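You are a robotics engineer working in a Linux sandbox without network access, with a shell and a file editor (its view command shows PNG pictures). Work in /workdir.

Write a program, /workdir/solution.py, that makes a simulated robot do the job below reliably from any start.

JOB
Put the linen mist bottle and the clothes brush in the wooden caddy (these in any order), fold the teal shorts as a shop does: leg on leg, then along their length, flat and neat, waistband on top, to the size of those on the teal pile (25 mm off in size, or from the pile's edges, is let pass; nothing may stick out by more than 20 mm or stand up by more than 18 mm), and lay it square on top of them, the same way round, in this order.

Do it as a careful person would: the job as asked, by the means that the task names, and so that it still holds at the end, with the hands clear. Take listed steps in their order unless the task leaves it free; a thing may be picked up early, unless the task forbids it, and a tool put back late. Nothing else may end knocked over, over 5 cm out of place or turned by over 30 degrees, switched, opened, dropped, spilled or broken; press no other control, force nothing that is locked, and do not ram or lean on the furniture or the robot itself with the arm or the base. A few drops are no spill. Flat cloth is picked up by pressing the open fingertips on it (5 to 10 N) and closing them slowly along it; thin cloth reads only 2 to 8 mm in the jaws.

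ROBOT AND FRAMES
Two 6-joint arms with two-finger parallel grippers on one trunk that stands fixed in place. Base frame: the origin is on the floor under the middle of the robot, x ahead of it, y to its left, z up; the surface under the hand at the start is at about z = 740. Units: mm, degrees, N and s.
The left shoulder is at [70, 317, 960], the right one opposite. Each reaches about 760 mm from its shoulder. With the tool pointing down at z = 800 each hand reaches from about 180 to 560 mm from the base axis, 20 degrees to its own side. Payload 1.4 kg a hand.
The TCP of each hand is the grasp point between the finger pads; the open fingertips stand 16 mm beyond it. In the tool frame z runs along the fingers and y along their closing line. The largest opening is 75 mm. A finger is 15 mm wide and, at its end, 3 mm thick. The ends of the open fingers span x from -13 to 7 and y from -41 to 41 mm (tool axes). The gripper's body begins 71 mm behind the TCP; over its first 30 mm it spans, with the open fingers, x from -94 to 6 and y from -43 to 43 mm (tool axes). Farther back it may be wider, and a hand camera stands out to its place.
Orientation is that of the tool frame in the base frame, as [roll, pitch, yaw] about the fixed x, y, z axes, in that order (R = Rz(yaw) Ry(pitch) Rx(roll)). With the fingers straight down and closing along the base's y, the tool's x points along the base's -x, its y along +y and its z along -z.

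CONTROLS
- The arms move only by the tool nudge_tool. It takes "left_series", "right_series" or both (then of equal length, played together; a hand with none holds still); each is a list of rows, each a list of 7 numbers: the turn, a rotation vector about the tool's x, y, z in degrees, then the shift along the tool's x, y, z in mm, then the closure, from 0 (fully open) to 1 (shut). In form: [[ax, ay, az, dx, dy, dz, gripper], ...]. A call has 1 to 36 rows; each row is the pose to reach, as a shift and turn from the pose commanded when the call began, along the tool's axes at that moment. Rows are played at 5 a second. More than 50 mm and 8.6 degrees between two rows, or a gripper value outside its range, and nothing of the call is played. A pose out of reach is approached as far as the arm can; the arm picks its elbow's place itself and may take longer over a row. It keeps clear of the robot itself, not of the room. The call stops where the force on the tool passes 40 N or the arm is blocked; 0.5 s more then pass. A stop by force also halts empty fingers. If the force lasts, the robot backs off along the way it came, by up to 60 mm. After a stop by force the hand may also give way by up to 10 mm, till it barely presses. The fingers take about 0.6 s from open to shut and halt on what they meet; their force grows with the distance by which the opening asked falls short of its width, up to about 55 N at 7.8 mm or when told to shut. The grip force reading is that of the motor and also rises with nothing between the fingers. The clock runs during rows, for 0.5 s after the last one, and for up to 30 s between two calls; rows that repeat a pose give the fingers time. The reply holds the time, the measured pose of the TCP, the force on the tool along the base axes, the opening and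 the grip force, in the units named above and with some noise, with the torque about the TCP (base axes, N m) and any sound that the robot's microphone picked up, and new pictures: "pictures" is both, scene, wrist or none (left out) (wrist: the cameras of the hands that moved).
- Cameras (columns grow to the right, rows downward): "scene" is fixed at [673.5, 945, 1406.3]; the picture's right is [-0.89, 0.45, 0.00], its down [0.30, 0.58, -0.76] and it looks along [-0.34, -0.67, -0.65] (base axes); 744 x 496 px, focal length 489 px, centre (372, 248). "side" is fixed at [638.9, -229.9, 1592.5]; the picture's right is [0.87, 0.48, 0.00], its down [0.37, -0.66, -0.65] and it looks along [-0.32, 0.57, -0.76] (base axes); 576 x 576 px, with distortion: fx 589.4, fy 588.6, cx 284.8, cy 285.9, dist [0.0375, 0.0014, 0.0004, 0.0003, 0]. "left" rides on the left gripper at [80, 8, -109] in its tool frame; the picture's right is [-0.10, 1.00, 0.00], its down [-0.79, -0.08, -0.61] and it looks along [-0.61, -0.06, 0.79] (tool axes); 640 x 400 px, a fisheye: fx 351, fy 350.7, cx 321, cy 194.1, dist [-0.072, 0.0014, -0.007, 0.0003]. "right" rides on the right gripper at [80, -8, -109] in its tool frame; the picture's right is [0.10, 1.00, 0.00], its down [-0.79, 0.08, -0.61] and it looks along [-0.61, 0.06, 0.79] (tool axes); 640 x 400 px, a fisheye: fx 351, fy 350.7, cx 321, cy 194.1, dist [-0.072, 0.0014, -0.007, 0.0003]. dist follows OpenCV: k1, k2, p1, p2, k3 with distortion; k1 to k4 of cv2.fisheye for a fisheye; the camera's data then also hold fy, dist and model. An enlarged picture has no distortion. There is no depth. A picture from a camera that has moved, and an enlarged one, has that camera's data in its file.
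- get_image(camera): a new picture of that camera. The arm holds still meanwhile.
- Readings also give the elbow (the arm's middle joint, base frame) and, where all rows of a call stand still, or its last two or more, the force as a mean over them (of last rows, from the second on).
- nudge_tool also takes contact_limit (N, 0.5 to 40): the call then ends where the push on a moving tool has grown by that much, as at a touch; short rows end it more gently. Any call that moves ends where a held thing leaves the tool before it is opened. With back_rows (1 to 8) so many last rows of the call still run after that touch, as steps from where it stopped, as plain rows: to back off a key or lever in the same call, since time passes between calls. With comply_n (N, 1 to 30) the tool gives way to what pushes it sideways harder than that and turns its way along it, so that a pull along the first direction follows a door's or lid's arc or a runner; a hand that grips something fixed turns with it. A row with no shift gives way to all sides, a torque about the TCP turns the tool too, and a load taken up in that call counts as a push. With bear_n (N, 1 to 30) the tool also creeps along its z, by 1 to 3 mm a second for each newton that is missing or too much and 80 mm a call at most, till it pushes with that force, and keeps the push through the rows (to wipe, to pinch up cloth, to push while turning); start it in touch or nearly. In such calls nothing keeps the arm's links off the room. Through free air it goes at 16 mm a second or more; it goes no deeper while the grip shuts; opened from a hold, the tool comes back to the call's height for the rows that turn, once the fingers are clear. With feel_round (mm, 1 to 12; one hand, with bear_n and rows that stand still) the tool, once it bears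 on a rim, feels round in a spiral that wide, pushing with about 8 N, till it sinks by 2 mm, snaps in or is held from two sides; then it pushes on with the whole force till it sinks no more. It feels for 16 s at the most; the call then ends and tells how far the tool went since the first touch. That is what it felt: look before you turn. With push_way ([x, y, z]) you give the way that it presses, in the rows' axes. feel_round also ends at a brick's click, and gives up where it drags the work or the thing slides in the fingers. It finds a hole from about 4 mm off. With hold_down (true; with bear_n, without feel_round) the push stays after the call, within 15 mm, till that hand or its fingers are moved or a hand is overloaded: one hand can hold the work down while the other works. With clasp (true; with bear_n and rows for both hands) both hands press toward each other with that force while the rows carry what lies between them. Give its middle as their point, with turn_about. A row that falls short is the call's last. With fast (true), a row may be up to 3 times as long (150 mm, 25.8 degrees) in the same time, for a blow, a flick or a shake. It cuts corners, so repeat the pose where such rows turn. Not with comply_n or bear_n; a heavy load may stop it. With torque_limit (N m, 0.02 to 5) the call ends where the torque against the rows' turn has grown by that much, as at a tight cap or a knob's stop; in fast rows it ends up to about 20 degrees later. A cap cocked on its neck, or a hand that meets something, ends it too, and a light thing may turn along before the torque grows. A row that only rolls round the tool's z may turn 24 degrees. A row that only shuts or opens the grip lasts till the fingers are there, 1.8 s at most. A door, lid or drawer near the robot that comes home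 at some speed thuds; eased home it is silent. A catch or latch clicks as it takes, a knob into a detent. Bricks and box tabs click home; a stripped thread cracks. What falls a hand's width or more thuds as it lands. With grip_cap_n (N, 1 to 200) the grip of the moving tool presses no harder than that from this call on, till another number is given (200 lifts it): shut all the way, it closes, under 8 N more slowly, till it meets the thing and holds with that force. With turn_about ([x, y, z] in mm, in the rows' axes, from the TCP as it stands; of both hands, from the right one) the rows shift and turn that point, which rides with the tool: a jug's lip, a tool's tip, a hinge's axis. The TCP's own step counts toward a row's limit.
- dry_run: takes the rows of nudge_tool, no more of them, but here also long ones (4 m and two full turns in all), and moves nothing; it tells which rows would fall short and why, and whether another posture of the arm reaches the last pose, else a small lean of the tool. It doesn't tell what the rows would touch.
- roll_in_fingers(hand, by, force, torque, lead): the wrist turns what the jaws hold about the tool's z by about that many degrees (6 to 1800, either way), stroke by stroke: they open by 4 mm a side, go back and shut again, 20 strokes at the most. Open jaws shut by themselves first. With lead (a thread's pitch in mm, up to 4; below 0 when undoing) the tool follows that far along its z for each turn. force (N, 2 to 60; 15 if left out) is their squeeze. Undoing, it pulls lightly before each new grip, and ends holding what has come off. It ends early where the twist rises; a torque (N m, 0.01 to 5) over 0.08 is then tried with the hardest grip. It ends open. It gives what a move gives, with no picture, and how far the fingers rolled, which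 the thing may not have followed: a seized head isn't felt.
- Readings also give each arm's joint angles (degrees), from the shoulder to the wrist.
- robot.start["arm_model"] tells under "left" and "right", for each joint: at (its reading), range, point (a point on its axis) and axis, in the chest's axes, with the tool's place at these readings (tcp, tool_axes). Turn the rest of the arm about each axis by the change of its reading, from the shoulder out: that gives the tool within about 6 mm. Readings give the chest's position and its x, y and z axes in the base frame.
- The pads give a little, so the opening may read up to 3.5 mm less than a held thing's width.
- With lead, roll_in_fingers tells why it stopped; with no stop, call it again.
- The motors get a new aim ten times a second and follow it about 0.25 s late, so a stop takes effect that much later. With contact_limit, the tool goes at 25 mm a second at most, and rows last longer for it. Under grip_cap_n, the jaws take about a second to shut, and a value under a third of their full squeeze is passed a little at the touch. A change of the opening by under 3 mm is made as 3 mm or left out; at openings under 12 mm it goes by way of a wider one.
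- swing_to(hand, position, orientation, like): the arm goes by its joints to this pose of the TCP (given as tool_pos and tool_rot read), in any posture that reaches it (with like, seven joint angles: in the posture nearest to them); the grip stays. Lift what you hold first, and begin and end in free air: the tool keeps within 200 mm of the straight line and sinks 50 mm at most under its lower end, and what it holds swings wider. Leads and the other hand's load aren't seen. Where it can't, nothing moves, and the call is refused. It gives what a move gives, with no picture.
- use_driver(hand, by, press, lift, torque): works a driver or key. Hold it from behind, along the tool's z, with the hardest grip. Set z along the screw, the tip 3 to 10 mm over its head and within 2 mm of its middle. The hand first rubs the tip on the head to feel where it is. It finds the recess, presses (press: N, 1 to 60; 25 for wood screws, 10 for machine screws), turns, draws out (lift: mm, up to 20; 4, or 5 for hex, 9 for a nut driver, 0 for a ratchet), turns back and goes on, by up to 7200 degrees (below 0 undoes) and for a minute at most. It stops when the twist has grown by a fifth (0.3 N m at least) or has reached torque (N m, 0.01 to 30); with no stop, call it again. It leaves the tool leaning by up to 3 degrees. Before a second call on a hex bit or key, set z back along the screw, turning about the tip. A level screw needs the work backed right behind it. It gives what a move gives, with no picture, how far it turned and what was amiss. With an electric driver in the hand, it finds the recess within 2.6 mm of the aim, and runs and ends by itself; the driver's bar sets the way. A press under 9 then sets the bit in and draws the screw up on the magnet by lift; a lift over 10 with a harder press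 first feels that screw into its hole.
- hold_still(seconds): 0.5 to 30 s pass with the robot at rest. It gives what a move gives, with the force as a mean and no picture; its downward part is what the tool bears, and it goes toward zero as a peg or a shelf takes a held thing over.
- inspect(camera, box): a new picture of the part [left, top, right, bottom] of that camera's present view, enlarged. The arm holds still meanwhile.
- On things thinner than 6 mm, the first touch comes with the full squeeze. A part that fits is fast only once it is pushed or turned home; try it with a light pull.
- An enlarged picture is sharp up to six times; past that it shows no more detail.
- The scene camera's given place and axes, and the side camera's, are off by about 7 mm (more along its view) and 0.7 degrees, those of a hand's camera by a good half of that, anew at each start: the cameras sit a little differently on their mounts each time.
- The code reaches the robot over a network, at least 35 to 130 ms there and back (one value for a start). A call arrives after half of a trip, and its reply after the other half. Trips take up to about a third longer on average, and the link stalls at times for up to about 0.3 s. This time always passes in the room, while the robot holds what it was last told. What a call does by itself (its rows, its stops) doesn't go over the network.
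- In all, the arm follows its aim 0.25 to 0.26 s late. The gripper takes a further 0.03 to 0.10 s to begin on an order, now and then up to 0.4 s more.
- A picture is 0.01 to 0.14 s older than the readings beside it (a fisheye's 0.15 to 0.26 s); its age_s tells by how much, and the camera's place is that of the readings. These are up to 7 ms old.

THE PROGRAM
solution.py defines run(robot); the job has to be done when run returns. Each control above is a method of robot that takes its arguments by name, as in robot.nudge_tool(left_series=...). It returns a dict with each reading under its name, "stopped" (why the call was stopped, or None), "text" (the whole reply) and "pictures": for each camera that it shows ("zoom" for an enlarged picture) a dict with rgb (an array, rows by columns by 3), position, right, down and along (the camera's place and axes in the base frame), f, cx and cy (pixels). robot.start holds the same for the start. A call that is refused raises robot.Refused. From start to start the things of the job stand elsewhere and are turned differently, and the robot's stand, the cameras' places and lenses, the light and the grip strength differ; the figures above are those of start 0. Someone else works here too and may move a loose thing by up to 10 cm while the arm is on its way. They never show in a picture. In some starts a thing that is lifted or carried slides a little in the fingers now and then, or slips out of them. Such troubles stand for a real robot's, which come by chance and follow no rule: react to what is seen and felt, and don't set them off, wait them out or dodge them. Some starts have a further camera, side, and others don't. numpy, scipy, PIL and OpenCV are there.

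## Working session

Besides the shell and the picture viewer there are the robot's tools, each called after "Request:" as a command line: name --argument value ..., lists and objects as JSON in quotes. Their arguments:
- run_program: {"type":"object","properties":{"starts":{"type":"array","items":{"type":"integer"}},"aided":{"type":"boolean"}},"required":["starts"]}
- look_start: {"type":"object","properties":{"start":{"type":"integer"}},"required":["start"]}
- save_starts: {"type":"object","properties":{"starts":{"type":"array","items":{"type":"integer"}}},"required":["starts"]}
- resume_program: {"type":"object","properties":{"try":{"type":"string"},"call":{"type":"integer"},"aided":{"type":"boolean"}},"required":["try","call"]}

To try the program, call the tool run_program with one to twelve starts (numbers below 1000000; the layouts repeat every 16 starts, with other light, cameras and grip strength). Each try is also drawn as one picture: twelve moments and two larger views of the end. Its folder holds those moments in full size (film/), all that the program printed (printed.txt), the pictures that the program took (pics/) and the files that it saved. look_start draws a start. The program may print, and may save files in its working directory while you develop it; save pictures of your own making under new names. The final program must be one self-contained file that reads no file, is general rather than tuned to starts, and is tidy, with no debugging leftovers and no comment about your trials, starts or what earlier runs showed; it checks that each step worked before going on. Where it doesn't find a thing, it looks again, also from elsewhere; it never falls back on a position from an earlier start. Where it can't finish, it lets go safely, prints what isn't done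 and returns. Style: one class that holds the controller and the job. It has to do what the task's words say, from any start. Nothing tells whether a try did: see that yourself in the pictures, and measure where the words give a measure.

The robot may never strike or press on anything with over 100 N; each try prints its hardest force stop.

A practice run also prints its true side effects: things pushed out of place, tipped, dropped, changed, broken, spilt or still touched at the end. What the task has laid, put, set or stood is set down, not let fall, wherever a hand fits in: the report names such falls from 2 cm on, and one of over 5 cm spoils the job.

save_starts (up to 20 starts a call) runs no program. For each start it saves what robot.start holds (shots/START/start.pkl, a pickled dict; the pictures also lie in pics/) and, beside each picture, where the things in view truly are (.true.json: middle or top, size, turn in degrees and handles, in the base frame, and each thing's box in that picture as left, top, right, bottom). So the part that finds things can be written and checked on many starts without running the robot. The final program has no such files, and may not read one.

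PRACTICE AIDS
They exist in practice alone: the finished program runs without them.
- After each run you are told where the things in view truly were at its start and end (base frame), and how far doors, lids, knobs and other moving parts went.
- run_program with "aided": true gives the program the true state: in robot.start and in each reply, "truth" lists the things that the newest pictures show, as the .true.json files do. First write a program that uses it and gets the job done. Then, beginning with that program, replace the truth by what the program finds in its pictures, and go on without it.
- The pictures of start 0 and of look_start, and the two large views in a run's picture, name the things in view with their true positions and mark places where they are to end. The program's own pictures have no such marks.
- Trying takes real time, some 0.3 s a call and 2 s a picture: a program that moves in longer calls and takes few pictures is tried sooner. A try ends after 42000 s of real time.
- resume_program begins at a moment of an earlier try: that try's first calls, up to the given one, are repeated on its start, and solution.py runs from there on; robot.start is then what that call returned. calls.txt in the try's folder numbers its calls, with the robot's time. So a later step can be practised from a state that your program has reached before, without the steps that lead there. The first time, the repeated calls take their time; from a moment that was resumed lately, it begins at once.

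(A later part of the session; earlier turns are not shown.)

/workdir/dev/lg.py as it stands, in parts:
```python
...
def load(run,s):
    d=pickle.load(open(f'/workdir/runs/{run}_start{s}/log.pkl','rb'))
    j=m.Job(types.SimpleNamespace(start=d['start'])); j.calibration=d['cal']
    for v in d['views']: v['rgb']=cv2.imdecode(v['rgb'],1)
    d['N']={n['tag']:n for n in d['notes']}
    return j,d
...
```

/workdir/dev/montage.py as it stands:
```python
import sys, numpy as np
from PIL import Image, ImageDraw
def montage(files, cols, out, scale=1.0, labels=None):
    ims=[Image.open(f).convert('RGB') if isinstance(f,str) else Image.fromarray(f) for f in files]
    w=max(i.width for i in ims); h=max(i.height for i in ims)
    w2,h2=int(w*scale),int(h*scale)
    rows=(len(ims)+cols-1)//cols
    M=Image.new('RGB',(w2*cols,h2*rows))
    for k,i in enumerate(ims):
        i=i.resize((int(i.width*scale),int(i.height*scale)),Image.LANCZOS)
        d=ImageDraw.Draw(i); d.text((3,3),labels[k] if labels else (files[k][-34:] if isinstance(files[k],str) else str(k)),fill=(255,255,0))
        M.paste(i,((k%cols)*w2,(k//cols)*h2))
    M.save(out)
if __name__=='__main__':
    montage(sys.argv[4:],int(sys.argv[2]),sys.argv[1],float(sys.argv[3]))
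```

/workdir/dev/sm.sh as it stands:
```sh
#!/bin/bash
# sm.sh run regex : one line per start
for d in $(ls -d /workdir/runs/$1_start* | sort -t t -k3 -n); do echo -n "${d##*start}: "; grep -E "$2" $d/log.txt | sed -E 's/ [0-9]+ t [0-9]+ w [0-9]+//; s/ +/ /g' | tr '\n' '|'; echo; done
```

```bash
cd /workdir && cat src/d_see.py src/e_find.py
```

```text
    # ---- the hand cameras ----

    def view(self, hand):
        """A new picture of a hand's camera, taken at rest, with the readings that place it."""
        self.reading = self.robot.hold_still(seconds=0.6)
        view = dict(self.robot.get_image(camera=hand)["pictures"][hand])
        view.update(hand=hand, joints=self.read_joints(hand), read=self.read_pose(hand))
        return view

    def look(self, hand, tip, yaw, ahead):
        """A view from a lookout."""
        if np.linalg.norm(self.goal[hand][0] - tip) > 1:
            self.swing(hand, tip, pointing(yaw, ahead))
        return self.view(hand)

    def look_round(self, lookouts):
        """Views from the lookouts of one hand after the other, while the other hand rests."""
        views = []
        for hand, places in lookouts.items():
            self.rest(RIGHT if hand == LEFT else LEFT)
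            views += [self.look(hand, *place) for place in places]
        return views

    def camera(self, view, calibration=None):
        """The true place of a view's camera and its axes (right, down, along) as columns."""
        if calibration is None:
            calibration = self.calibration[view["hand"]]
        tip0, tool0 = view["read"]
        tip, tool = self.corrected(view["hand"], view["joints"], tip0, tool0, calibration)
        place = tip + tool @ (tool0.T @ (view["position"] - tip0) + calibration[12:15])
        axes = np.column_stack([view["right"], view["down"], view["along"]])
        return place, tool @ turn(calibration[9:12]) @ tool0.T @ axes

    @staticmethod
    def stretch(view, angle):
        """The fisheye's radius in the picture over the angle from its axis."""
        return np.polyval([*view["dist"][::-1], 1], angle ** 2)

    def rays(self, view, pixels):
        """Directions of pixels (column, row) in the camera's axes."""
        flat = (pixels + 0.5 - [view["cx"], view["cy"]]) / [view["f"], view["fy"]]
        angle = radius = np.maximum(np.linalg.norm(flat, axis=1), 1e-9)
        for _ in range(8):
            angle = radius / self.stretch(view, angle)
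        return np.column_stack([flat * (np.sin(angle) / radius)[:, None], np.cos(angle)])

    def project(self, view, points, calibration=None):
        """Pixels of points; those far outside the picture are put at (-1000, -1000)."""
        place, axes = self.camera(view, calibration)
        local = (points - place) @ axes
        radius = np.maximum(np.hypot(local[..., 0], local[..., 1]), 1e-9)
        angle = np.arctan2(radius, local[..., 2])
        flat = local[..., :2] * (angle * self.stretch(view, angle) / radius)[..., None]
        pixels = flat * [view["f"], view["fy"]] + [view["cx"] - 0.5, view["cy"] - 0.5]
        return np.where(angle[..., None] < 1.0, pixels, -1000).astype(np.float32)

    @staticmethod
    def onto(place, rays, z):
        """Where rays from a place meet the level z."""
        return place + rays * ((z - place[2]) / np.minimum(rays[:, 2], -1e-3))[:, None]

    def colours(self, view):
        """The smoothed picture, and masks of teal cloth, wood, the bottle's shoulder and what may hide them."""
        if "colours" not in view:
            rgb = cv2.GaussianBlur(view["rgb"].astype(np.float32), (0, 0), 0.8)
            red, green, blue = np.moveaxis(rgb, -1, 0)
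            teal = ndimage.binary_opening((np.minimum(green, 1.2 * blue) - red) / (green + red + 20) > 0.15)
            dark = ~teal & (rgb.max(-1) < 85)
            pixels = self.project(view, at_level(GRID[20:-20:8, 20:-20:8], TABLE))
            bare = cv2.remap((~teal & ~dark).astype(np.uint8), pixels, None, cv2.INTER_NEAREST) > 0
            table = np.median(cv2.remap(rgb, pixels, None, cv2.INTER_NEAREST)[bare], 0) if bare.any() else 200
            red, green, blue = np.moveaxis(np.log((rgb + 5) / (table + 5)), -1, 0)
            wood = ndimage.binary_opening((red - blue > 0.3) & (rgb[..., 0] > 50))
            purple = ndimage.binary_opening((blue - green > 0.18) & (red - green > 0.03) & (blue > red)
                                            & (rgb[..., 2] > 60))
            bottle = np.zeros(purple.shape, np.uint8)
            if purple.any():
                cv2.fillConvexPoly(bottle, cv2.convexHull(cv2.findNonZero(largest(purple).astype(np.uint8))), 1)
            white = ~teal & (blue - red > 0.1)
            hidden = ndimage.binary_dilation(ndimage.binary_opening(dark & ~wood & (bottle == 0), iterations=3),
                                             iterations=3)
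            view["colours"] = {"rgb": rgb, "teal": (teal, hidden | white | (bottle > 0)),
                               "wood": (wood, hidden | white | (bottle > 0)), "bottle": (bottle > 0, hidden)}
        return view["colours"]

    def outline(self, view):
        """Rays to points where teal cloth meets the bright table, and to points just beside
        them along that edge."""
        rgb, teal = self.colours(view)["rgb"], self.colours(view)["teal"][0]
        contours = cv2.findContours(teal.astype(np.uint8), cv2.RETR_LIST, cv2.CHAIN_APPROX_NONE)[0]
        pixels, tangents = [np.empty((0, 2))], [np.empty((0, 2))]
        for contour in (c[:, 0].astype(float) for c in contours if len(c) > 60):
            smooth = ndimage.gaussian_filter1d(contour, 3, axis=0, mode="wrap")
            along = np.roll(smooth, -1, 0) - np.roll(smooth, 1, 0)
            pixels.append(contour[::3])
            tangents.append((along / (np.linalg.norm(along, axis=1, keepdims=True) + 1e-9))[::3])
        pixels, tangents = np.vstack(pixels), np.vstack(tangents)
        normals = tangents[:, ::-1] * [-1, 1]
        steps = np.arange(-3, 4.1, 0.5)
        across = pixels[:, None] + steps[:, None] * normals[:, None]
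        red = ndimage.map_coordinates(rgb[..., 0], [across[..., 1], across[..., 0]], order=1, cval=np.nan)
        rise = red[:, -1] - red[:, 0]
        good = rise > 50
        share = np.clip((red[good] - red[good, :1]) / rise[good, None], 0, 1)
        pixels = pixels[good] + normals[good] * (steps[-1] + 0.25 - 0.5 * share.sum(1))[:, None]
        return self.rays(view, pixels), self.rays(view, pixels + tangents[good])

    def calibrate(self, views):
        """Correct both arms so that all their views show the flat cloth's edges in one place.
        Returns by how much the views still disagree."""
        edges = [self.outline(view) for view in views]
        checks = [self.hand_check([view for view in views if view["hand"] == hand]) for hand in HANDS]
        for reach in (90, 60, 45, 30, 20, 14, 10, 7, 5, 5, 5):
            traces = [self.trace(view, *edge) for view, edge in zip(views, edges)]
            owner = np.concatenate([np.full(len(t[0]), k) for k, t in enumerate(traces)])
            points, normals, slopes, noise = (np.concatenate(part) for part in zip(*traces))
            keys = np.column_stack([points, 1.5 * reach * normals])
            rows, misses, weights = [], [], []
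            for k in np.unique(owner):
                own = np.flatnonzero(owner == k)
                distance, nearest = cKDTree(keys[own]).query(keys, distance_upper_bound=reach + 2)
                a = np.flatnonzero(np.isfinite(distance) & (owner != k))
                b = own[nearest[a]]
                normal = (normals[a] + normals[b]) / 2
                miss = ((points[a] - points[b]) * normal).sum(1)
                rows.append(np.einsum("ni,nij->nj", normal, slopes[a] - slopes[b]))
                misses.append(miss)
                weights.append(1 / (noise[a] ** 2 + noise[b] ** 2) / (1 + (3 * miss / reach) ** 2))
            rows, misses = np.vstack(rows), np.concatenate(misses)
            weights = np.concatenate(weights) * 0.1 / reach
            normal, pull = rows.T @ (rows * weights[:, None]), rows.T @ (weights * misses)
            for k, (hand, check) in enumerate(zip(HANDS, checks)):
                own = slice(k * len(USUAL), (k + 1) * len(USUAL))
                miss, slope = slopes_of(check, self.calibration[hand])
                normal[own, own] += slope.T @ slope
                pull[own] += slope.T @ miss
            for hand, step in zip(HANDS, np.split(np.linalg.solve(normal, pull), 2)):
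                self.calibration[hand] = self.calibration[hand] - step
        return np.median(np.abs(misses))

    def hand_check(self, views):
        """A function that tells how far a calibration strays from what else is known: the usual
        values, small errors in the middle of the arm's reach, and the fingertips as seen."""
        view, hand = views[0], views[0]["hand"]
        middle = at_level(self.arms[hand]["points"][0] + [340, 0, 0], TABLE + 210)
        joints = self.posture(hand, middle, pointing())[0]

        def fingertips(calibration):
            tip, tool = self.corrected(hand, view["joints"], *view["read"], calibration)
            return self.project(view, tip + np.array([[7, -39.2, 0], [7, 39.2, 0]]) @ tool.T, calibration)

        brightest, seen = np.max([v["rgb"][..., 1] for v in views], 0), []
        for left, top in fingertips(USUAL).astype(int) - 35:
            window = brightest[top:top + 70, left:left + 70]
            rows, columns = np.nonzero(largest(window < 0.4 * np.percentile(window, 90)))
            seen.append([left + columns[rows < rows.min() + 3].mean(), top + rows.min() - 0.5])
        trust = 0.5 * (np.abs(fingertips(USUAL) - seen).max() < 33)
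        return lambda calibration: np.r_[
            (calibration - USUAL) / SPREAD, trust * (fingertips(calibration) - seen).ravel(),
            (self.corrected(hand, joints, middle, pointing(), calibration)[0] - middle) / 3]

    def trace(self, view, rays, beside):
        """An outline on the table: its points, their normals, how the points move with the
        calibration of both arms, and how unsure they are."""
        def cast(directions, calibration):
            place, axes = self.camera(view, calibration)
            return self.onto(place, directions @ axes.T, CLOTH)[:, :2]

        calibration = self.calibration[view["hand"]]
        down = -(rays @ self.camera(view)[1].T)[:, 2]
        rays, beside, down = rays[down > 0.5], beside[down > 0.5], down[down > 0.5]
        points, slope = slopes_of(lambda changed: cast(rays, changed), calibration)
        normals = (cast(beside, calibration) - points)[:, ::-1] * [-1, 1]
        slopes = np.concatenate([slope * (hand == view["hand"]) for hand in HANDS], -1)
        return points, normals / np.linalg.norm(normals, axis=1, keepdims=True), slopes, 0.7 / down ** 2

    # ---- finding things ----

    def evidence(self, views, kind, heights):
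        """For each cell of the table: 1 where the views show this kind of thing at all these
        heights, -1 where they show something else, 0 where it is hidden."""
        balance, seen = np.zeros((2, *GRID.shape[:2]))
        for view in views:
            mask, hidden = self.colours(view)[kind]
            place = self.camera(view)[0]
            layers = np.dstack([mask, ~mask & ~hidden]).astype(np.float32)
            levels = np.array([cv2.remap(layers, self.project(view, at_level(GRID, z)), None, cv2.INTER_LINEAR)
                               for z in heights])
            hit, miss = levels[..., 0].min(0), levels[..., 1].max(0)
            weight = (1 + ((GRID - place[:2]) ** 2).sum(-1) / (place[2] - TABLE) ** 2) ** -3.0
            balance += weight * (hit - miss)
            seen += weight * (hit + miss)
        return (balance / np.maximum(seen, 0.002)).astype(np.float32)

    def teal_patches(self, views, heights):
        """The points of each connected patch of teal, the largest first."""
        labels, count = ndimage.label(ndimage.binary_opening(self.evidence(views, "teal", heights) > 0.1))
        return sorted((at_level(GRID[labels == k + 1], 0) for k in range(count)), key=len, reverse=True)

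    @staticmethod
    def find_shape(evidence, length, width=None, least=0.9):
        """Middle and heading of the block, or without a width of the disc, that fits the evidence
        best. A perfect fit scores 2; None if none reaches the least score."""
        half = int(0.4 * length) + 8
        cells = np.moveaxis(np.mgrid[-half:half + 1, -half:half + 1], 0, -1) * CELL
        found = None
        for heading in range(-90, 90, 3 if width else 180):
            along, across = np.abs(cells @ way(heading)[:2]), np.abs(cells @ way(heading + 90)[:2])
            beyond = np.maximum(along - length / 2, across - width / 2) if width else np.hypot(along, across) - length / 2
            inside = np.clip(-beyond / 6, 0, 1)
            ring = np.clip(1 - np.abs(beyond - 6) / 6, 0, 1)
            scores = cv2.filter2D(evidence, -1, inside / inside.sum() - ring / ring.sum(), borderType=cv2.BORDER_CONSTANT)
            if scores.max() > least:
                least, found = scores.max(), (at_level(GRID[np.unravel_index(scores.argmax(), scores.shape)], 0), heading)
        return found

    def find_brush(self, views):
        """The brush where it lies outside the caddy; inside, its wood does not stand out."""
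        evidence = self.evidence(views, "wood", (TABLE + BRUSH[2] - 10, TABLE + BRUSH[2] - 1))
        evidence[self.in_caddy(at_level(GRID, 0), 5)] = -1
        return self.find_shape(evidence, *BRUSH[:2], least=1.2)

    def find_caddy(self, views):
        return self.find_shape(self.evidence(views, "wood", (TABLE + 2, TABLE + CADDY[2])), *CADDY[:2])

    def find_bottle(self, views):
        return self.find_shape(self.evidence(views, "bottle", (TABLE + SHOULDER - 5, TABLE + SHOULDER + 9)), BOTTLE)

    def find_open_shorts(self, views):
        """The shorts as they lie open: heading from hem to waist, and on their centre line the
        places of the hem, the crotch and the waist's edge; also their area. Or None."""
        for points in self.teal_patches(views, (CLOTH,))[:1]:
            cells = np.round((points[:, :2] - GRID[0, 0]) / CELL).astype(np.int32)
            cloth, hull = np.zeros((2, *GRID.shape[:2]), np.uint8)
            cloth[tuple(cells.T)] = 1
            cv2.fillConvexPoly(hull, cv2.convexHull(cells[:, ::-1].copy()), 1)
            gaps = ndimage.binary_opening(hull > cloth, iterations=5)
            if not gaps.any():
                return None
            gap = at_level(GRID[largest(gaps)], 0)
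            heading = azimuth(points.mean(0) - gap.mean(0))
            for _ in range(3):
                along, across = (points - gap.mean(0)) @ way(heading), (points - gap.mean(0)) @ way(heading + 90)
                hems = [np.percentile(along[np.abs(across - side * 160) < 90], 0.5) for side in (1, -1)]
                heading -= np.degrees((hems[0] - hems[1]) / 320)
            line = along[np.abs(across) < 4]
            ends = np.mean(hems) - CELL, line.min(), line.max()
            if 80 < ends[1] - ends[0] < 0.7 * (ends[2] - ends[0]):
                return heading, *(gap.mean(0) + end * way(heading) for end in ends), len(points) * CELL ** 2
        return None

    def find_halved_shorts(self, views):
        """The shorts as they lie leg on leg: the corner where the fold meets the waist, the
        fold's heading towards it, and the cloth's points as (below the waist, right of the fold)."""
        for points in self.teal_patches(views, (CLOTH + 3,))[:1]:
            heading = 0
            for _ in range(4):
                along, across = points @ way(heading), points @ way(heading + 90)
                left = [np.percentile(across[np.abs(along.max() - along - below) < 30], 99.5) for below in (70, 240)]
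                heading += np.degrees((left[0] - left[1]) / 170)
            waist = np.percentile(along[across > left[0] - 150], 99.5)
            corner = waist * way(heading) + np.mean(left) * way(heading + 90)
            return corner, heading, np.column_stack([waist - along, np.mean(left) - across])
        return None

    def find_pile(self, views, shorts):
        """The pile beside the shorts: its corner where both folds meet, its heading from the fold
        to the waistband, its length and its width. Or None."""
        for points in self.teal_patches(views, (TABLE + 8, TABLE + 26))[:3]:
            middle, sides, heading = cv2.minAreaRect(points[:, :2].astype(np.float32))
            middle, (length, width), heading = at_level(middle, 0), sorted(sides), heading + 90 * (sides[0] < sides[1])
            if np.linalg.norm(middle - shorts) < 200 or not 200 < length < width < 400:
                continue
            heading += 90 * np.sign((middle - points.mean(0)) @ way(heading + 90))
            for _ in range(3):
                along, across = points @ way(heading), points @ way(heading + 90)
                left = [np.percentile(across[np.abs(along - along.min() - length * share) < 30], 99)
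                        for share in (0.25, 0.75)]
                heading += np.degrees((left[1] - left[0]) / (length / 2))
            near = np.percentile(along, 1) - 0.01 * length
            corner = near * way(heading) + (np.mean(left) + 0.01 * width) * way(heading + 90)
            return corner, (heading + 180) % 360 - 180, along.max() - near, np.ptp(across)
        return None
```

```bash
cd /workdir && cat src/f_things.py dev/lg.py dev/t11.py; ls runs | tail -20; cat runs/044_start2/log.txt
```

```text
    # ---- the bottle and the brush ----

    def seek(self, find):
        """Look for a thing from one lookout after the other. Returns the views that show it."""
        views = []
        for lookout in OVER_THINGS:
            views.append(self.look(LEFT, *lookout))
            for some in (views[-1:], views):
                if find(some):
                    return some
        return []

    def seek_caddy(self):
        """Find the caddy, and measure it and what stands in it from close by."""
        for _ in range(3):
            roughly = self.find_caddy(self.seek(self.find_caddy))
            if roughly:
                yaw = self.bearing(roughly[0])
                view = self.look(LEFT, at_level(roughly[0] - 90 * way(yaw), TABLE + 185), yaw, 5)
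                self.caddy = self.find_caddy([view])
                self.watched = self.find_caddy([self.look(RIGHT, *WATCH)])
                if self.caddy and np.linalg.norm(self.caddy[0] - roughly[0]) < 30:
                    bottle = self.find_bottle([view])
                    self.bottle = bottle[0] if bottle and self.in_caddy(bottle[0]) else None
                    return
        raise RuntimeError("the caddy was not found")

    def caddy_moved(self):
        """Look at the caddy with the free hand, and take note if it has been moved."""
        seen = self.watched and self.find_caddy([self.look(RIGHT, *WATCH)])
        if not seen:
            return False
        shift, spin = seen[0] - self.watched[0], nearest_heading(seen[1] - self.watched[1], 0, 90)
        print("   watch", shift, spin)
        if np.linalg.norm(shift) < 14 and abs(spin) < 14:
            return False
        if self.bottle is not None:
            self.bottle = self.caddy[0] + shift + turn(spin * UP) @ (self.bottle - self.caddy[0])
        self.caddy, self.watched = (self.caddy[0] + shift, self.caddy[1] + spin), seen
        return True

    def in_caddy(self, points, margin=0):
        middle, heading = self.caddy
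        return ((np.abs((points - middle) @ way(heading)) < CADDY[0] / 2 + margin)
                & (np.abs((points - middle) @ way(heading + 90)) < CADDY[1] / 2 + margin))

    def bearing(self, point):
        """The azimuth at which the left arm reaches for a point."""
        return azimuth(point - self.arms[LEFT]["points"][0])

    def room(self):
        """Where in the caddy the next thing goes, and the heading of the hand that puts it there:
        the bottle in a far corner, the brush in the lane beside the bottle."""
        middle, heading = self.caddy
        yaw = nearest_heading(heading, self.bearing(middle) - 12, 90)
        ahead, left = way(yaw), way(yaw + 90)
        along, across = np.array(CADDY[:2])[::1 if round((yaw - heading) / 90) % 2 == 0 else -1] / 2 - CADDY_WALL
        if self.bottle is None:
            place = middle + (along - BOTTLE / 2 - 9) * ahead + (across - BOTTLE / 2 - 10) * left
            return place, self.bearing(place)
        aside = (self.bottle - middle) @ left
        lane = min((abs(aside) - BOTTLE / 2 - across) / 2, BRUSH[1] / 2 + 11 - across)
        return middle - (along - BRUSH[0] / 2) / 4 * ahead + np.copysign(1, aside) * lane * left, yaw

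    def hold_for(self, thing, middle, heading):
        """Yaw and forward swing of a hand that gets to a thing and can also set it down level."""
        room = at_level(self.room()[0], middle[2])
        tool = self.forward(LEFT, self.joints_for(LEFT, room, pointing(self.bearing(room))))[1]
        needed = np.clip(np.degrees(np.arccos(-tool[2, 2])) + 3, 20 if thing == "bottle" else 36, 45)
        yaws = (self.bearing(middle) - np.array([0, 30, 60]) if thing == "bottle"
                else [nearest_heading(heading, self.bearing(middle) - 20, 180)])
        for lean in np.arange(needed, -10, -10):
            for yaw in yaws:
                tool = pointing(yaw, lean)
                way_in = middle - 12 * way(self.bearing(middle)) + np.outer([-110, -64, -24, TIP], tool[:, 2])
                if self.passable(LEFT, way_in, tool):
                    return yaw, lean
        raise RuntimeError(f"the {thing} is out of reach")

    def pick_up(self, views, find, middle, tool, width):
        """Take hold of a thing if a last look from close by shows it still there. Tells whether it is held."""
        before = middle - 64 * tool[:, 2]
        self.swing(LEFT, at_level(before, TABLE + 190), tool)
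        self.move(LEFT, before, grip=0)
        close = self.view(LEFT)
        again, both = find([close]), find([*views, close])
        self.note("before"); print("   again", again, both)
        if again and both and np.linalg.norm((again[0] - middle)[:2]) < 20:
            if self.move(LEFT, at_level(both[0], middle[2]) + TIP * tool[:, 2], speed=120):
                self.move(LEFT, grip=1, grip_cap_n=30)
                if abs(self.gap(LEFT) - width) < 7:
                    return True
        self.let_go(0)
        return False

    def let_go(self, grip):
        """Open the left hand this far and draw it back and up."""
        self.move(LEFT, grip=grip, grip_cap_n=200)
        back = self.goal[LEFT][0] - 70 * self.goal[LEFT][1][:, 2]
        self.follow([{LEFT: (back, self.goal[LEFT][1], grip)},
                     {LEFT: (at_level(back, TABLE + 190), self.goal[LEFT][1], 0)}])

    def lower(self, tip):
        """Lower the left hand towards a place till it meets something. Returns how far above the
        place that is. A touch counts when it is felt twice, as the joints' friction can feign one."""
        above = np.inf
        for _ in range(6):
            done = self.move(LEFT, tip, speed=25, contact_limit=14)
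            last, above = above, self.pose(LEFT)[0][2] - tip[2]
            print("   lower", round(above, 1), (self.reading["stopped"] or "")[50:130])
            if done or above < 12 or last - above < 3:
                break
        return above

    def set_down(self, height, lean, width):
        """Carry the held thing to its room in the caddy and set it down. Tells whether it was
        held all the way."""
        def held():
            return self.gap(LEFT) > width - 10

        clear, inward = CADDY[2] + 14, 0
        for _ in range(5):
            self.move(LEFT, at_level(self.goal[LEFT][0], height + clear + TIP * self.goal[LEFT][1][2, 2]), speed=120)
            self.caddy_moved()
            place, yaw = self.room()
            tool = pointing(yaw, lean)
            tip = at_level(place + inward * way(azimuth(self.caddy[0] - place)), height) + TIP * tool[:, 2]
            path = [tip + clear * UP]
            if self.bottle is not None and np.linalg.norm(path[0] - self.goal[LEFT][0]) > 25:
                # The brush comes up its lane from behind, so as to keep clear of the bottle.
                path.insert(0, path[0] - 110 * way(yaw))
            if held() and (not self.follow([{LEFT: (point, tool, 1)} for point in path], speed=150) or self.caddy_moved()):
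                continue
            self.note("over")
            if not held() or self.lower(tip) < 20:
                break
            inward += 8
        self.note("down")
        arrived = held()
        self.let_go(1 - (width + 10) / OPENING)
        return arrived

    def stow(self, thing, find, height, width):
        """Put a thing in the caddy; it is held at this height, where it has this width."""
        put = False
        for _ in range(6):
            self.seek_caddy()
            if thing == "bottle" and self.bottle is not None:
                return
            views = self.seek(find)
            found = find(views)
            self.note(thing); print("   found", found, self.caddy, self.bottle)
            if not found:
                if put and thing == "brush":
                    return
                break
            middle = at_level(found[0], height)
            yaw, lean = self.hold_for(thing, middle, found[1])
            print("   hold", round(yaw), round(lean))
            put = self.pick_up(views, find, middle, pointing(yaw, lean), width) and self.set_down(height, lean, width)
        raise RuntimeError(f"the {thing} is not in the caddy")
import pickle, types, sys, glob, numpy as np, cv2
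from montage import montage
np.set_printoptions(suppress=True,linewidth=200)
m=types.ModuleType('sol'); exec(''.join(open(f).read() for f in sorted(glob.glob('/workdir/src/[a-h]_*.py'))), m.__dict__)
def load(run,s):
    d=pickle.load(open(f'/workdir/runs/{run}_start{s}/log.pkl','rb'))
    j=m.Job(types.SimpleNamespace(start=d['start'])); j.calibration=d['cal']
    for v in d['views']: v['rgb']=cv2.imdecode(v['rgb'],1)
    d['N']={n['tag']:n for n in d['notes']}
    return j,d
def starts(run): return sorted(int(p.split('start')[1]) for p in glob.glob(f'/workdir/runs/{run}_start*'))
def up(v): return v['rgb'][::-1,::-1].copy()
def top(j,V,z,x0,x1,y0,y1,org=None,head=0,sc=1):
    "top view, x up, y left; best view per pixel"
    X,Y=np.meshgrid(np.arange(x1,x0,-1/sc),np.arange(y1,y0,-1/sc),indexing='ij')
    G=(0 if org is None else m.at_level(org,0))+X[...,None]*m.way(head)+Y[...,None]*m.way(head+90); G[...,2]=z
    out=np.zeros((*X.shape,3),np.uint8); best=np.full(X.shape,1e9)
    for v in V:
        px=j.project(v,G); im=cv2.remap(v['rgb'],px,None,cv2.INTER_LINEAR)
        ok=cv2.remap((~j.colours(v)['wood'][1]|j.colours(v)['teal'][0]|(v['rgb'].max(-1)>100)).astype(np.uint8),px,None,cv2.INTER_NEAREST)>0
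        c=j.camera(v)[0]; dd=np.linalg.norm((G-c)[...,:2],axis=-1)/(c[2]-z)+100*~ok
        k=dd<best; out[k]=im[k]; best[k]=dd[k]
    return out
if __name__=='__main__':
    j,d=load(sys.argv[1],sys.argv[2]); a,b=map(int,sys.argv[3:5]); V=[v for v in d['views'] if a<=v['call']<=b]
    montage([up(v) for v in V],int(sys.argv[5]),'m2.png',float(sys.argv[6]),[f"{v['call']} {v['stage']}" for v in V])
from lg import *
run=sys.argv[1]; ims=[];lab=[]
for s in starts(run):
    j,d=load(run,s); n=d['N']['halved']; V=d['views'][n['views']-5:n['views']]
    ims.append(top(j,V,746,190,790,-120,380)); lab.append(str(s))
    t=n['truth']['teal shorts'][0]; print(s,t['own_corners'],t['neck'],t['top_z'])
montage(ims,3,'m2.png',1,lab)
042_start33
042_start34
042_start36
042_start37
042_start46
043_start1
043_start12
043_start2
043_start4
043_start5
043_start9
044_start0
044_start1
044_start2
044_start3
044_start4
044_start5
044_start6
044_start7
044_start8
  STOP 44 start stopped in row 6 (left hand): the held thing left the tool; 
crotch 45 t 48 w 124 l[424 101 745] 6.1/20 r[294  36 846] 75.0/0
seam 50 t 54 w 182 l[457  98 823] 6.1/20 r[294 104 765] 3.5/53
waist 58 t 71 w 387 l[680  96 746] 6.2/18 r[294 104 765] 3.5/53
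hang 61 t 78 w 468 l[ 623    6 1066] 4.7/53 r[ 252 -167 1061] 3.5/52
laid 62 t 81 w 521 l[691 257 761] 4.7/53 r[291 206 761] 3.5/53
halved 81 t 99 w 560 l[ 260  470 1001] 74.6/0 r[272 -30 980] 75.0/0
TRUE [[252, -25, 741], [257, -55, 745], [731, 80, 759], [721, 93, 742]] [722.0, 276.0, 749.0] 765.0
p268 90 t 112 w 641 l[ 260  470 1001] 74.6/0 r[458  32 746] 2.9/52
l268 93 t 114 w 664 l[ 260  470 1001] 74.6/0 r[457  29 782] 2.6/53
GAP 7 7 268 2.9 2.6
p400 105 t 132 w 894 l[ 260  470 1001] 74.6/0 r[323 -14 743] 3.4/15
l400 108 t 135 w 948 l[ 260  470 1001] 74.6/0 r[326 -12 782] 2.9/13
GAP 7 7 400 3.4 2.9
p170 120 t 150 w 1118 l[ 260  470 1001] 74.6/0 r[557  54 748] 4.3/53
l170 123 t 153 w 1186 l[ 260  470 1001] 74.6/0 r[553  52 788] 4.2/53
GAP 7 7 170 4.3 4.2
```

View /workdir/start0/pics/000_side.png

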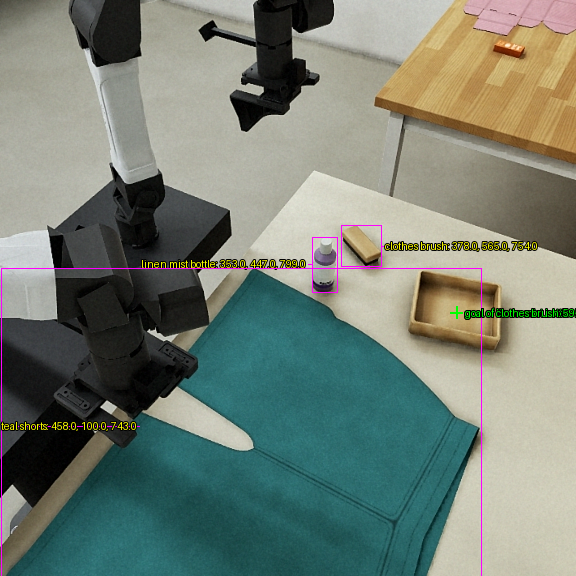

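```bash
cd /workdir && cat start0/pics/000_scene.true.json 2>/dev/null | head -c 2500; ls start0/pics shots | head -30; cat dev/h2.py dev/h3.py; nproc
```

```text
shots:
0
1
10
11
12
13
14
15
2
3
4
5
6
7
8
9

start0/pics:
000_left.json
000_left.png
000_right.json
000_right.png
000_scene.json
000_scene.png
000_side.json
000_side.png
def run(robot):
    j = Base(robot); Z = np.array([0, 0, 1.]); sep = 223
    def at(P, th, z, lean=50):
        P = np.r_[P[:2], z]; v = u2(th+90)
        return {L: j.tip(L, P, orient(th, lean, th-90)), R_: j.tip(R_, P-sep*v, orient(th, 20, th+60))}
    def path(G, **kw): j.play({h: [(*g[h], 1) for g in G] for h in (L, R_)}, **kw)
    C = np.array([387, -262, 0.]); u = u2(14); v = u2(104); P = C+15*u-25*v; psi = 60
    S = P+320*u2(psi)-20*u2(psi-90); P0 = np.array([630, 161, 0.])
    path([at(P0+(S-P0)*s, psi*s, 1030) for s in np.linspace(0, 1, 11)[1:]]); j.show('hang')
    G = [at(S+(P-S)*s, psi, 790+240*(1-s)) for s in np.linspace(0, 1, 15)[1:]]
    path(G[:6], pictures='scene'); path(G[6:], pictures='both'); j.show('lay'); j.shorts(); j.wall()
    path([at(P, a, 788) for a in np.linspace(psi, 35, 9)[1:]], pictures='scene'); j.shorts()
    path([at(P, a, 788) for a in np.linspace(35, 14, 8)[1:]], pictures='both'); j.shorts()
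    path([at(P, a, 788) for a in np.linspace(14, 2, 5)[1:]], pictures='both'); j.shorts(); j.show('over')
    path([at(P, a, 788) for a in np.linspace(2, 14, 5)[1:]], pictures='both'); j.shorts()
    j.both({h: (*j.cmd[h], 0.75) for h in (L, R_)}, n=2)
    j.both({L: (j.cmd[L][0]+55*v+15*Z,), R_: (j.cmd[R_][0]-40*v+30*Z,)}, speed=100)
    j.both({L: (j.cmd[L][0]+60*v+80*Z,), R_: (j.cmd[R_][0]-40*u+80*Z,)})
    j.swing(L, [250, 400, 950], orient(0))
    j.swing(R_, *j.goal(R_, [450, -400, 1020], orient(14, 0))); j.pic(R_)
    j.pic('scene'); j.shorts(); j.wall()
def run(robot):
    j = Base(robot); Z = np.array([0, 0, 1.]); h = R_; out = []
    C = np.array([387, -262, 0.]); u = u2(14); v = u2(104)
    def look(tag):
        p = j.pic(h); j.shorts(); out.append((tag, j.q(h), j.r[h+'_tool_pos'], j.r[h+'_tool_rot'], p))
    j.swing(h, *j.tip(h, C+10*u-150*v+1010*Z, orient(14, -10))); look('top')
    j.go(h, *j.tip(h, C-50*u-150*v+830*Z, orient(14, 10)), grip=1); look('front')
    for w in (250, 190, 130, 70, 25):
        P = C+22*u-w*v
        j.go(h, *j.tip(h, P+825*Z, orient(14, 0)))
        j.go(h, *j.tip(h, P+795*Z, orient(14, 0)), speed=100); j.press(h, 12)
        j.go(h, *j.tip(h, P+830*Z, orient(14, 0)), pictures='wrist'); j.shorts()
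    j.go(h, *j.tip(h, C-50*u-150*v+830*Z, orient(14, 10)), grip=1); look('front')
    j.go(h, *j.tip(h, C+10*u-150*v+1010*Z, orient(14, -10)), grip=0); look('top')
    pickle.dump(out, open('looks.pkl', 'wb')); j.wall()
2
```

View /workdir/start0/pics/000_scene.png

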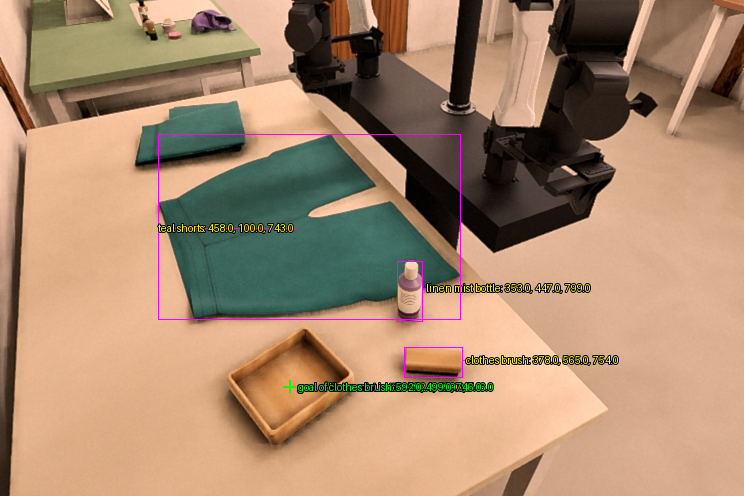

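```bash
cd /workdir && python3 - <<'E'
import json,glob
for f in sorted(glob.glob('shots/4/**/*.true.json',recursive=True)):
    d=json.load(open(f)); d=d if isinstance(d,list) else d.get('things',d)
    for t in d:
        if 'shorts' in t['name']: print(f[-22:],{k:v for k,v in t.items() if k!='box'})
E
cat dev/pv.py; cat dev/fake.py | head -40
```

```text
ics/000_left.true.json {'name': 'teal shorts', 'centre': [458.0, 100.0, 743.0], 'corners': [[699.0, 295.0, 751.0], [220.0, 417.0, 746.0], [220.0, -217.0, 746.0], [700.0, -98.0, 747.0]], 'top_z': 758.0, 'own_corners': [[220.0, 417.0, 746.0], [220.0, -217.0, 746.0], [700.0, -98.0, 747.0], [699.0, 295.0, 751.0]], 'lies_open': 1.0, 'neck': [700.0, 100.0, 742.0]}
cs/000_right.true.json {'name': 'teal shorts', 'centre': [458.0, 100.0, 743.0], 'corners': [[699.0, 295.0, 751.0], [220.0, 417.0, 746.0], [220.0, -217.0, 746.0], [700.0, -98.0, 747.0]], 'top_z': 758.0, 'own_corners': [[220.0, 417.0, 746.0], [220.0, -217.0, 746.0], [700.0, -98.0, 747.0], [699.0, 295.0, 751.0]], 'lies_open': 1.0, 'neck': [700.0, 100.0, 742.0]}
cs/000_scene.true.json {'name': 'teal shorts', 'centre': [458.0, 100.0, 743.0], 'corners': [[699.0, 295.0, 751.0], [220.0, 417.0, 746.0], [220.0, -217.0, 746.0], [700.0, -98.0, 747.0]], 'top_z': 758.0, 'own_corners': [[220.0, 417.0, 746.0], [220.0, -217.0, 746.0], [700.0, -98.0, 747.0], [699.0, 295.0, 751.0]], 'lies_open': 1.0, 'neck': [700.0, 100.0, 742.0]}
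ics/000_side.true.json {'name': 'teal shorts', 'centre': [458.0, 100.0, 743.0], 'corners': [[699.0, 295.0, 751.0], [220.0, 417.0, 746.0], [220.0, -217.0, 746.0], [700.0, -98.0, 747.0]], 'top_z': 758.0, 'own_corners': [[220.0, 417.0, 746.0], [220.0, -217.0, 746.0], [700.0, -98.0, 747.0], [699.0, 295.0, 751.0]], 'lies_open': 1.0, 'neck': [700.0, 100.0, 742.0]}
# top view of wrist looks in pile coordinates
import sys
from fitcam import *
from montage import montage
def truecam(h,q,pos,rot,p,cal=None):
    a=Arm(ARM[h]); a.cal=np.array(cal if cal is not None else CAL[h]); R=rpy(rot); pos=np.array(pos,float)
    p1,R1=a.shift(q,pos,R,1); Q=R1@R.T; c=dict(p)
    for k in('right','down','along'): c[k]=Q@np.array(p[k])
    c['position']=p1+Q@(np.array(p['position'])-pos); return c
def piletop(c,C,yaw,z,s=.6):
    U,V=np.meshgrid(np.arange(330,-60,-s),np.arange(50,-370,-s),indexing='ij')
    P=np.array([C[0],C[1],z])+U[...,None]*u2(yaw)+V[...,None]*u2(yaw+90)
    uv=project(c,P).astype('f4'); im=cv2.remap(np.ascontiguousarray(c['rgb']),uv[...,0]-.5,uv[...,1]-.5,cv2.INTER_CUBIC)
    im=np.clip(im*1.3,0,255).astype('u1')
    cv2.rectangle(im,(int(50/s),int(52/s)),(int(367/s),int(330/s)),(255,0,0),1); return im
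if __name__=='__main__':
    out=pickle.load(open(sys.argv[1],'rb')); ims=[]
    for tag,q,pos,rot,p in out:
        ims.append(piletop(truecam('right',q,pos,rot,p),(387,-262),14,785) if tag=='top' else p['rgb'][::-1,::-1].copy())
    montage(ims,2,'/workdir/dev/m1.png',1,['']*len(ims))
import pickle, types, time, sys, numpy as np
from scipy.spatial.transform import Rotation as Rot
m=types.ModuleType('sol'); exec(open('/workdir/solution.py').read(), m.__dict__)
PILES={0:(556,-411,-10),1:(463,-418,10),2:(405,-412,6),3:(581,-428,7),4:(560,-382,14),5:(497,-414,-9),9:(457,-409,12),13:(528,-407,4),14:(564,-398,-18)}
def pile(s):
    c=PILES[s]; return (np.array([c[0],c[1],0])-139*m.way(c[2])+158.5*m.way(c[2]+90),c[2],278,317)
class Fake:
    Refused=KeyError
    def __init__(s):
        s.start=pickle.load(open('/workdir/shots/4/start.pkl','rb')); s.r=dict(s.start); s.r['stopped']=None; s.rows=[]; s.j=None
    def put(s,h,p,R):
        s.r[h+'_tool_pos']=p; s.r[h+'_tool_rot']=Rot.from_matrix(R).as_euler('xyz',degrees=True)
        s.r[h+'_joint angles']=np.insert(s.j.solve(h,p+16*R[:,2],R,15)[0],2,0)
    def swing_to(s,hand,position,orientation,like): s.put(hand,np.array(position),Rot.from_euler('xyz',orientation,degrees=True).as_matrix()); s.r['t']+=1.5; return dict(s.r)
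    def nudge_tool(s,**k):
        for h in m.HANDS:
            if h+'_series' in k:
                a=np.array([[0]*7]+k[h+'_series']); assert len(a)<=37
                assert np.linalg.norm(np.diff(a[:,3:6],axis=0),axis=1).max()<=50,a
                Rs=Rot.from_rotvec(a[:,:3],degrees=True); assert np.degrees((Rs[:-1].inv()*Rs[1:]).magnitude()).max()<8.6
                R=Rot.from_euler('xyz',s.r[h+'_tool_rot'],degrees=True).as_matrix()
                s.put(h,s.r[h+'_tool_pos']+R@a[-1,3:6],R@Rs[-1].as_matrix()); s.r[h+'_finger_gap']=75*(1-a[-1,6]); n=len(a)-1
        s.r['t']+=.5+n/5
        return dict(s.r)
def job():
    f=Fake(); j=m.Dev(f); f.j=j; j.view=lambda h:None; return j
if __name__=='__main__':
    j=job(); A=np.array; t=time.process_time()
    j.fold_leg_on_leg((0,A([216,100,0.]),A([404,100,0.]),A([690,100,0.]),0))
    cloth=A([[a,b] for a in range(0,480,2) for b in range(0,274,2)])
    for s in (2,14):
        j.fold_onto_pile((A([730,266,0.]),0,cloth),pile(s))
    j.flatten(pile(14)); print(time.process_time()-t)
```

```bash
cd /workdir && dev/sm.sh 044 'TRUE|GAP.*268' ; dev/sm.sh 043 'TRUE'; cd dev && python3 t11.py 044 >/dev/null
```

```text
0: TRUE [[261, -40, 741], [267, -53, 747], [737, 92, 768], [731, 103, 746]] [725.0, 284.0, 751.0] 768.0|GAP 7 1 268 8.6 7.3|
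1: TRUE [[255, -31, 741], [261, -48, 763], [735, 85, 762], [729, 89, 743]] [726.0, 277.0, 747.0] 765.0|GAP 7 4 268 6.6 3.5|
2: TRUE [[252, -25, 741], [257, -55, 745], [731, 80, 759], [721, 93, 742]] [722.0, 276.0, 749.0] 765.0|GAP 7 7 268 2.9 2.6|
3: TRUE [[266, -26, 741], [266, -54, 749], [741, 82, 755], [734, 105, 742]] [727.0, 280.0, 754.0] 768.0|GAP -3 1 268 4.8 4.5|
4: TRUE [[270, -50, 742], [267, -56, 747], [740, 86, 758], [737, 109, 746]] [721.0, 281.0, 760.0] 761.0|GAP -3 4 268 8.7 8.4|
5: TRUE [[259, -27, 741], [265, -56, 748], [737, 85, 759], [728, 96, 742]] [726.0, 280.0, 748.0] 765.0|GAP -3 7 268 4.2 4.1|
6: TRUE [[254, -12, 741], [264, -48, 743], [737, 91, 760], [725, 102, 742]] [725.0, 284.0, 748.0] 765.0|GAP 16 1 268 7.0 6.6|
7: TRUE [[262, -24, 741], [268, -50, 756], [741, 92, 762], [731, 99, 742]] [726.0, 285.0, 748.0] 763.0|GAP 16 4 268 7.7 6.6|
8: TRUE [[264, -39, 741], [267, -61, 758], [738, 84, 755], [727, 105, 742]] [720.0, 281.0, 751.0] 764.0|GAP 16 7 268 4.4 4.4|
1: TRUE [[259, -42, 742], [269, -54, 747], [740, 93, 762], [733, 96, 746]] [724.0, 280.0, 751.0] 765.0|TRUE [[425, -128, 741], [522, -527, 774], [610, -413, 777], [599, -147, 744]] [568.0, -221.0, 776.0] 813.0|
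2: TRUE [[251, -23, 741], [261, -53, 744], [732, 87, 761], [722, 90, 742]] [724.0, 277.0, 746.0] 763.0|TRUE [[371, -48, 741], [548, -197, 746], [545, -194, 741], [565, -123, 751]] [445.0, -93.0, 781.0] 812.0|
4: TRUE [[268, -44, 741], [265, -57, 745], [740, 79, 752], [729, 104, 741]] [724.0, 274.0, 755.0] 759.0|TRUE [[411, -175, 742], [419, -175, 741], [555, 10, 755], [531, 8, 742]] [374.0, -59.0, 751.0] 817.0|
5: TRUE [[257, -26, 741], [262, -55, 747], [735, 83, 758], [724, 99, 742]] [722.0, 279.0, 752.0] 767.0|TRUE [[490, 10, 742], [663, -426, 754], [711, -285, 744], [613, -67, 744]] [605.0, -118.0, 762.0] 819.0|
9: TRUE [[252, -41, 741], [254, -55, 744], [730, 78, 754], [724, 100, 747]] [716.0, 273.0, 759.0] 760.0|TRUE [[361, -97, 741], [358, -113, 742], [588, -113, 763], [574, -103, 747]] [403.0, -66.0, 784.0] 808.0|
12: TRUE [[250, -28, 742], [264, -51, 745], [735, 85, 766], [726, 96, 746]] [728.0, 277.0, 753.0] 766.0|TRUE [[444, -84, 742], [461, -115, 741], [650, -41, 756], [637, -45, 741]] [458.0, -57.0, 757.0] 817.0|
```

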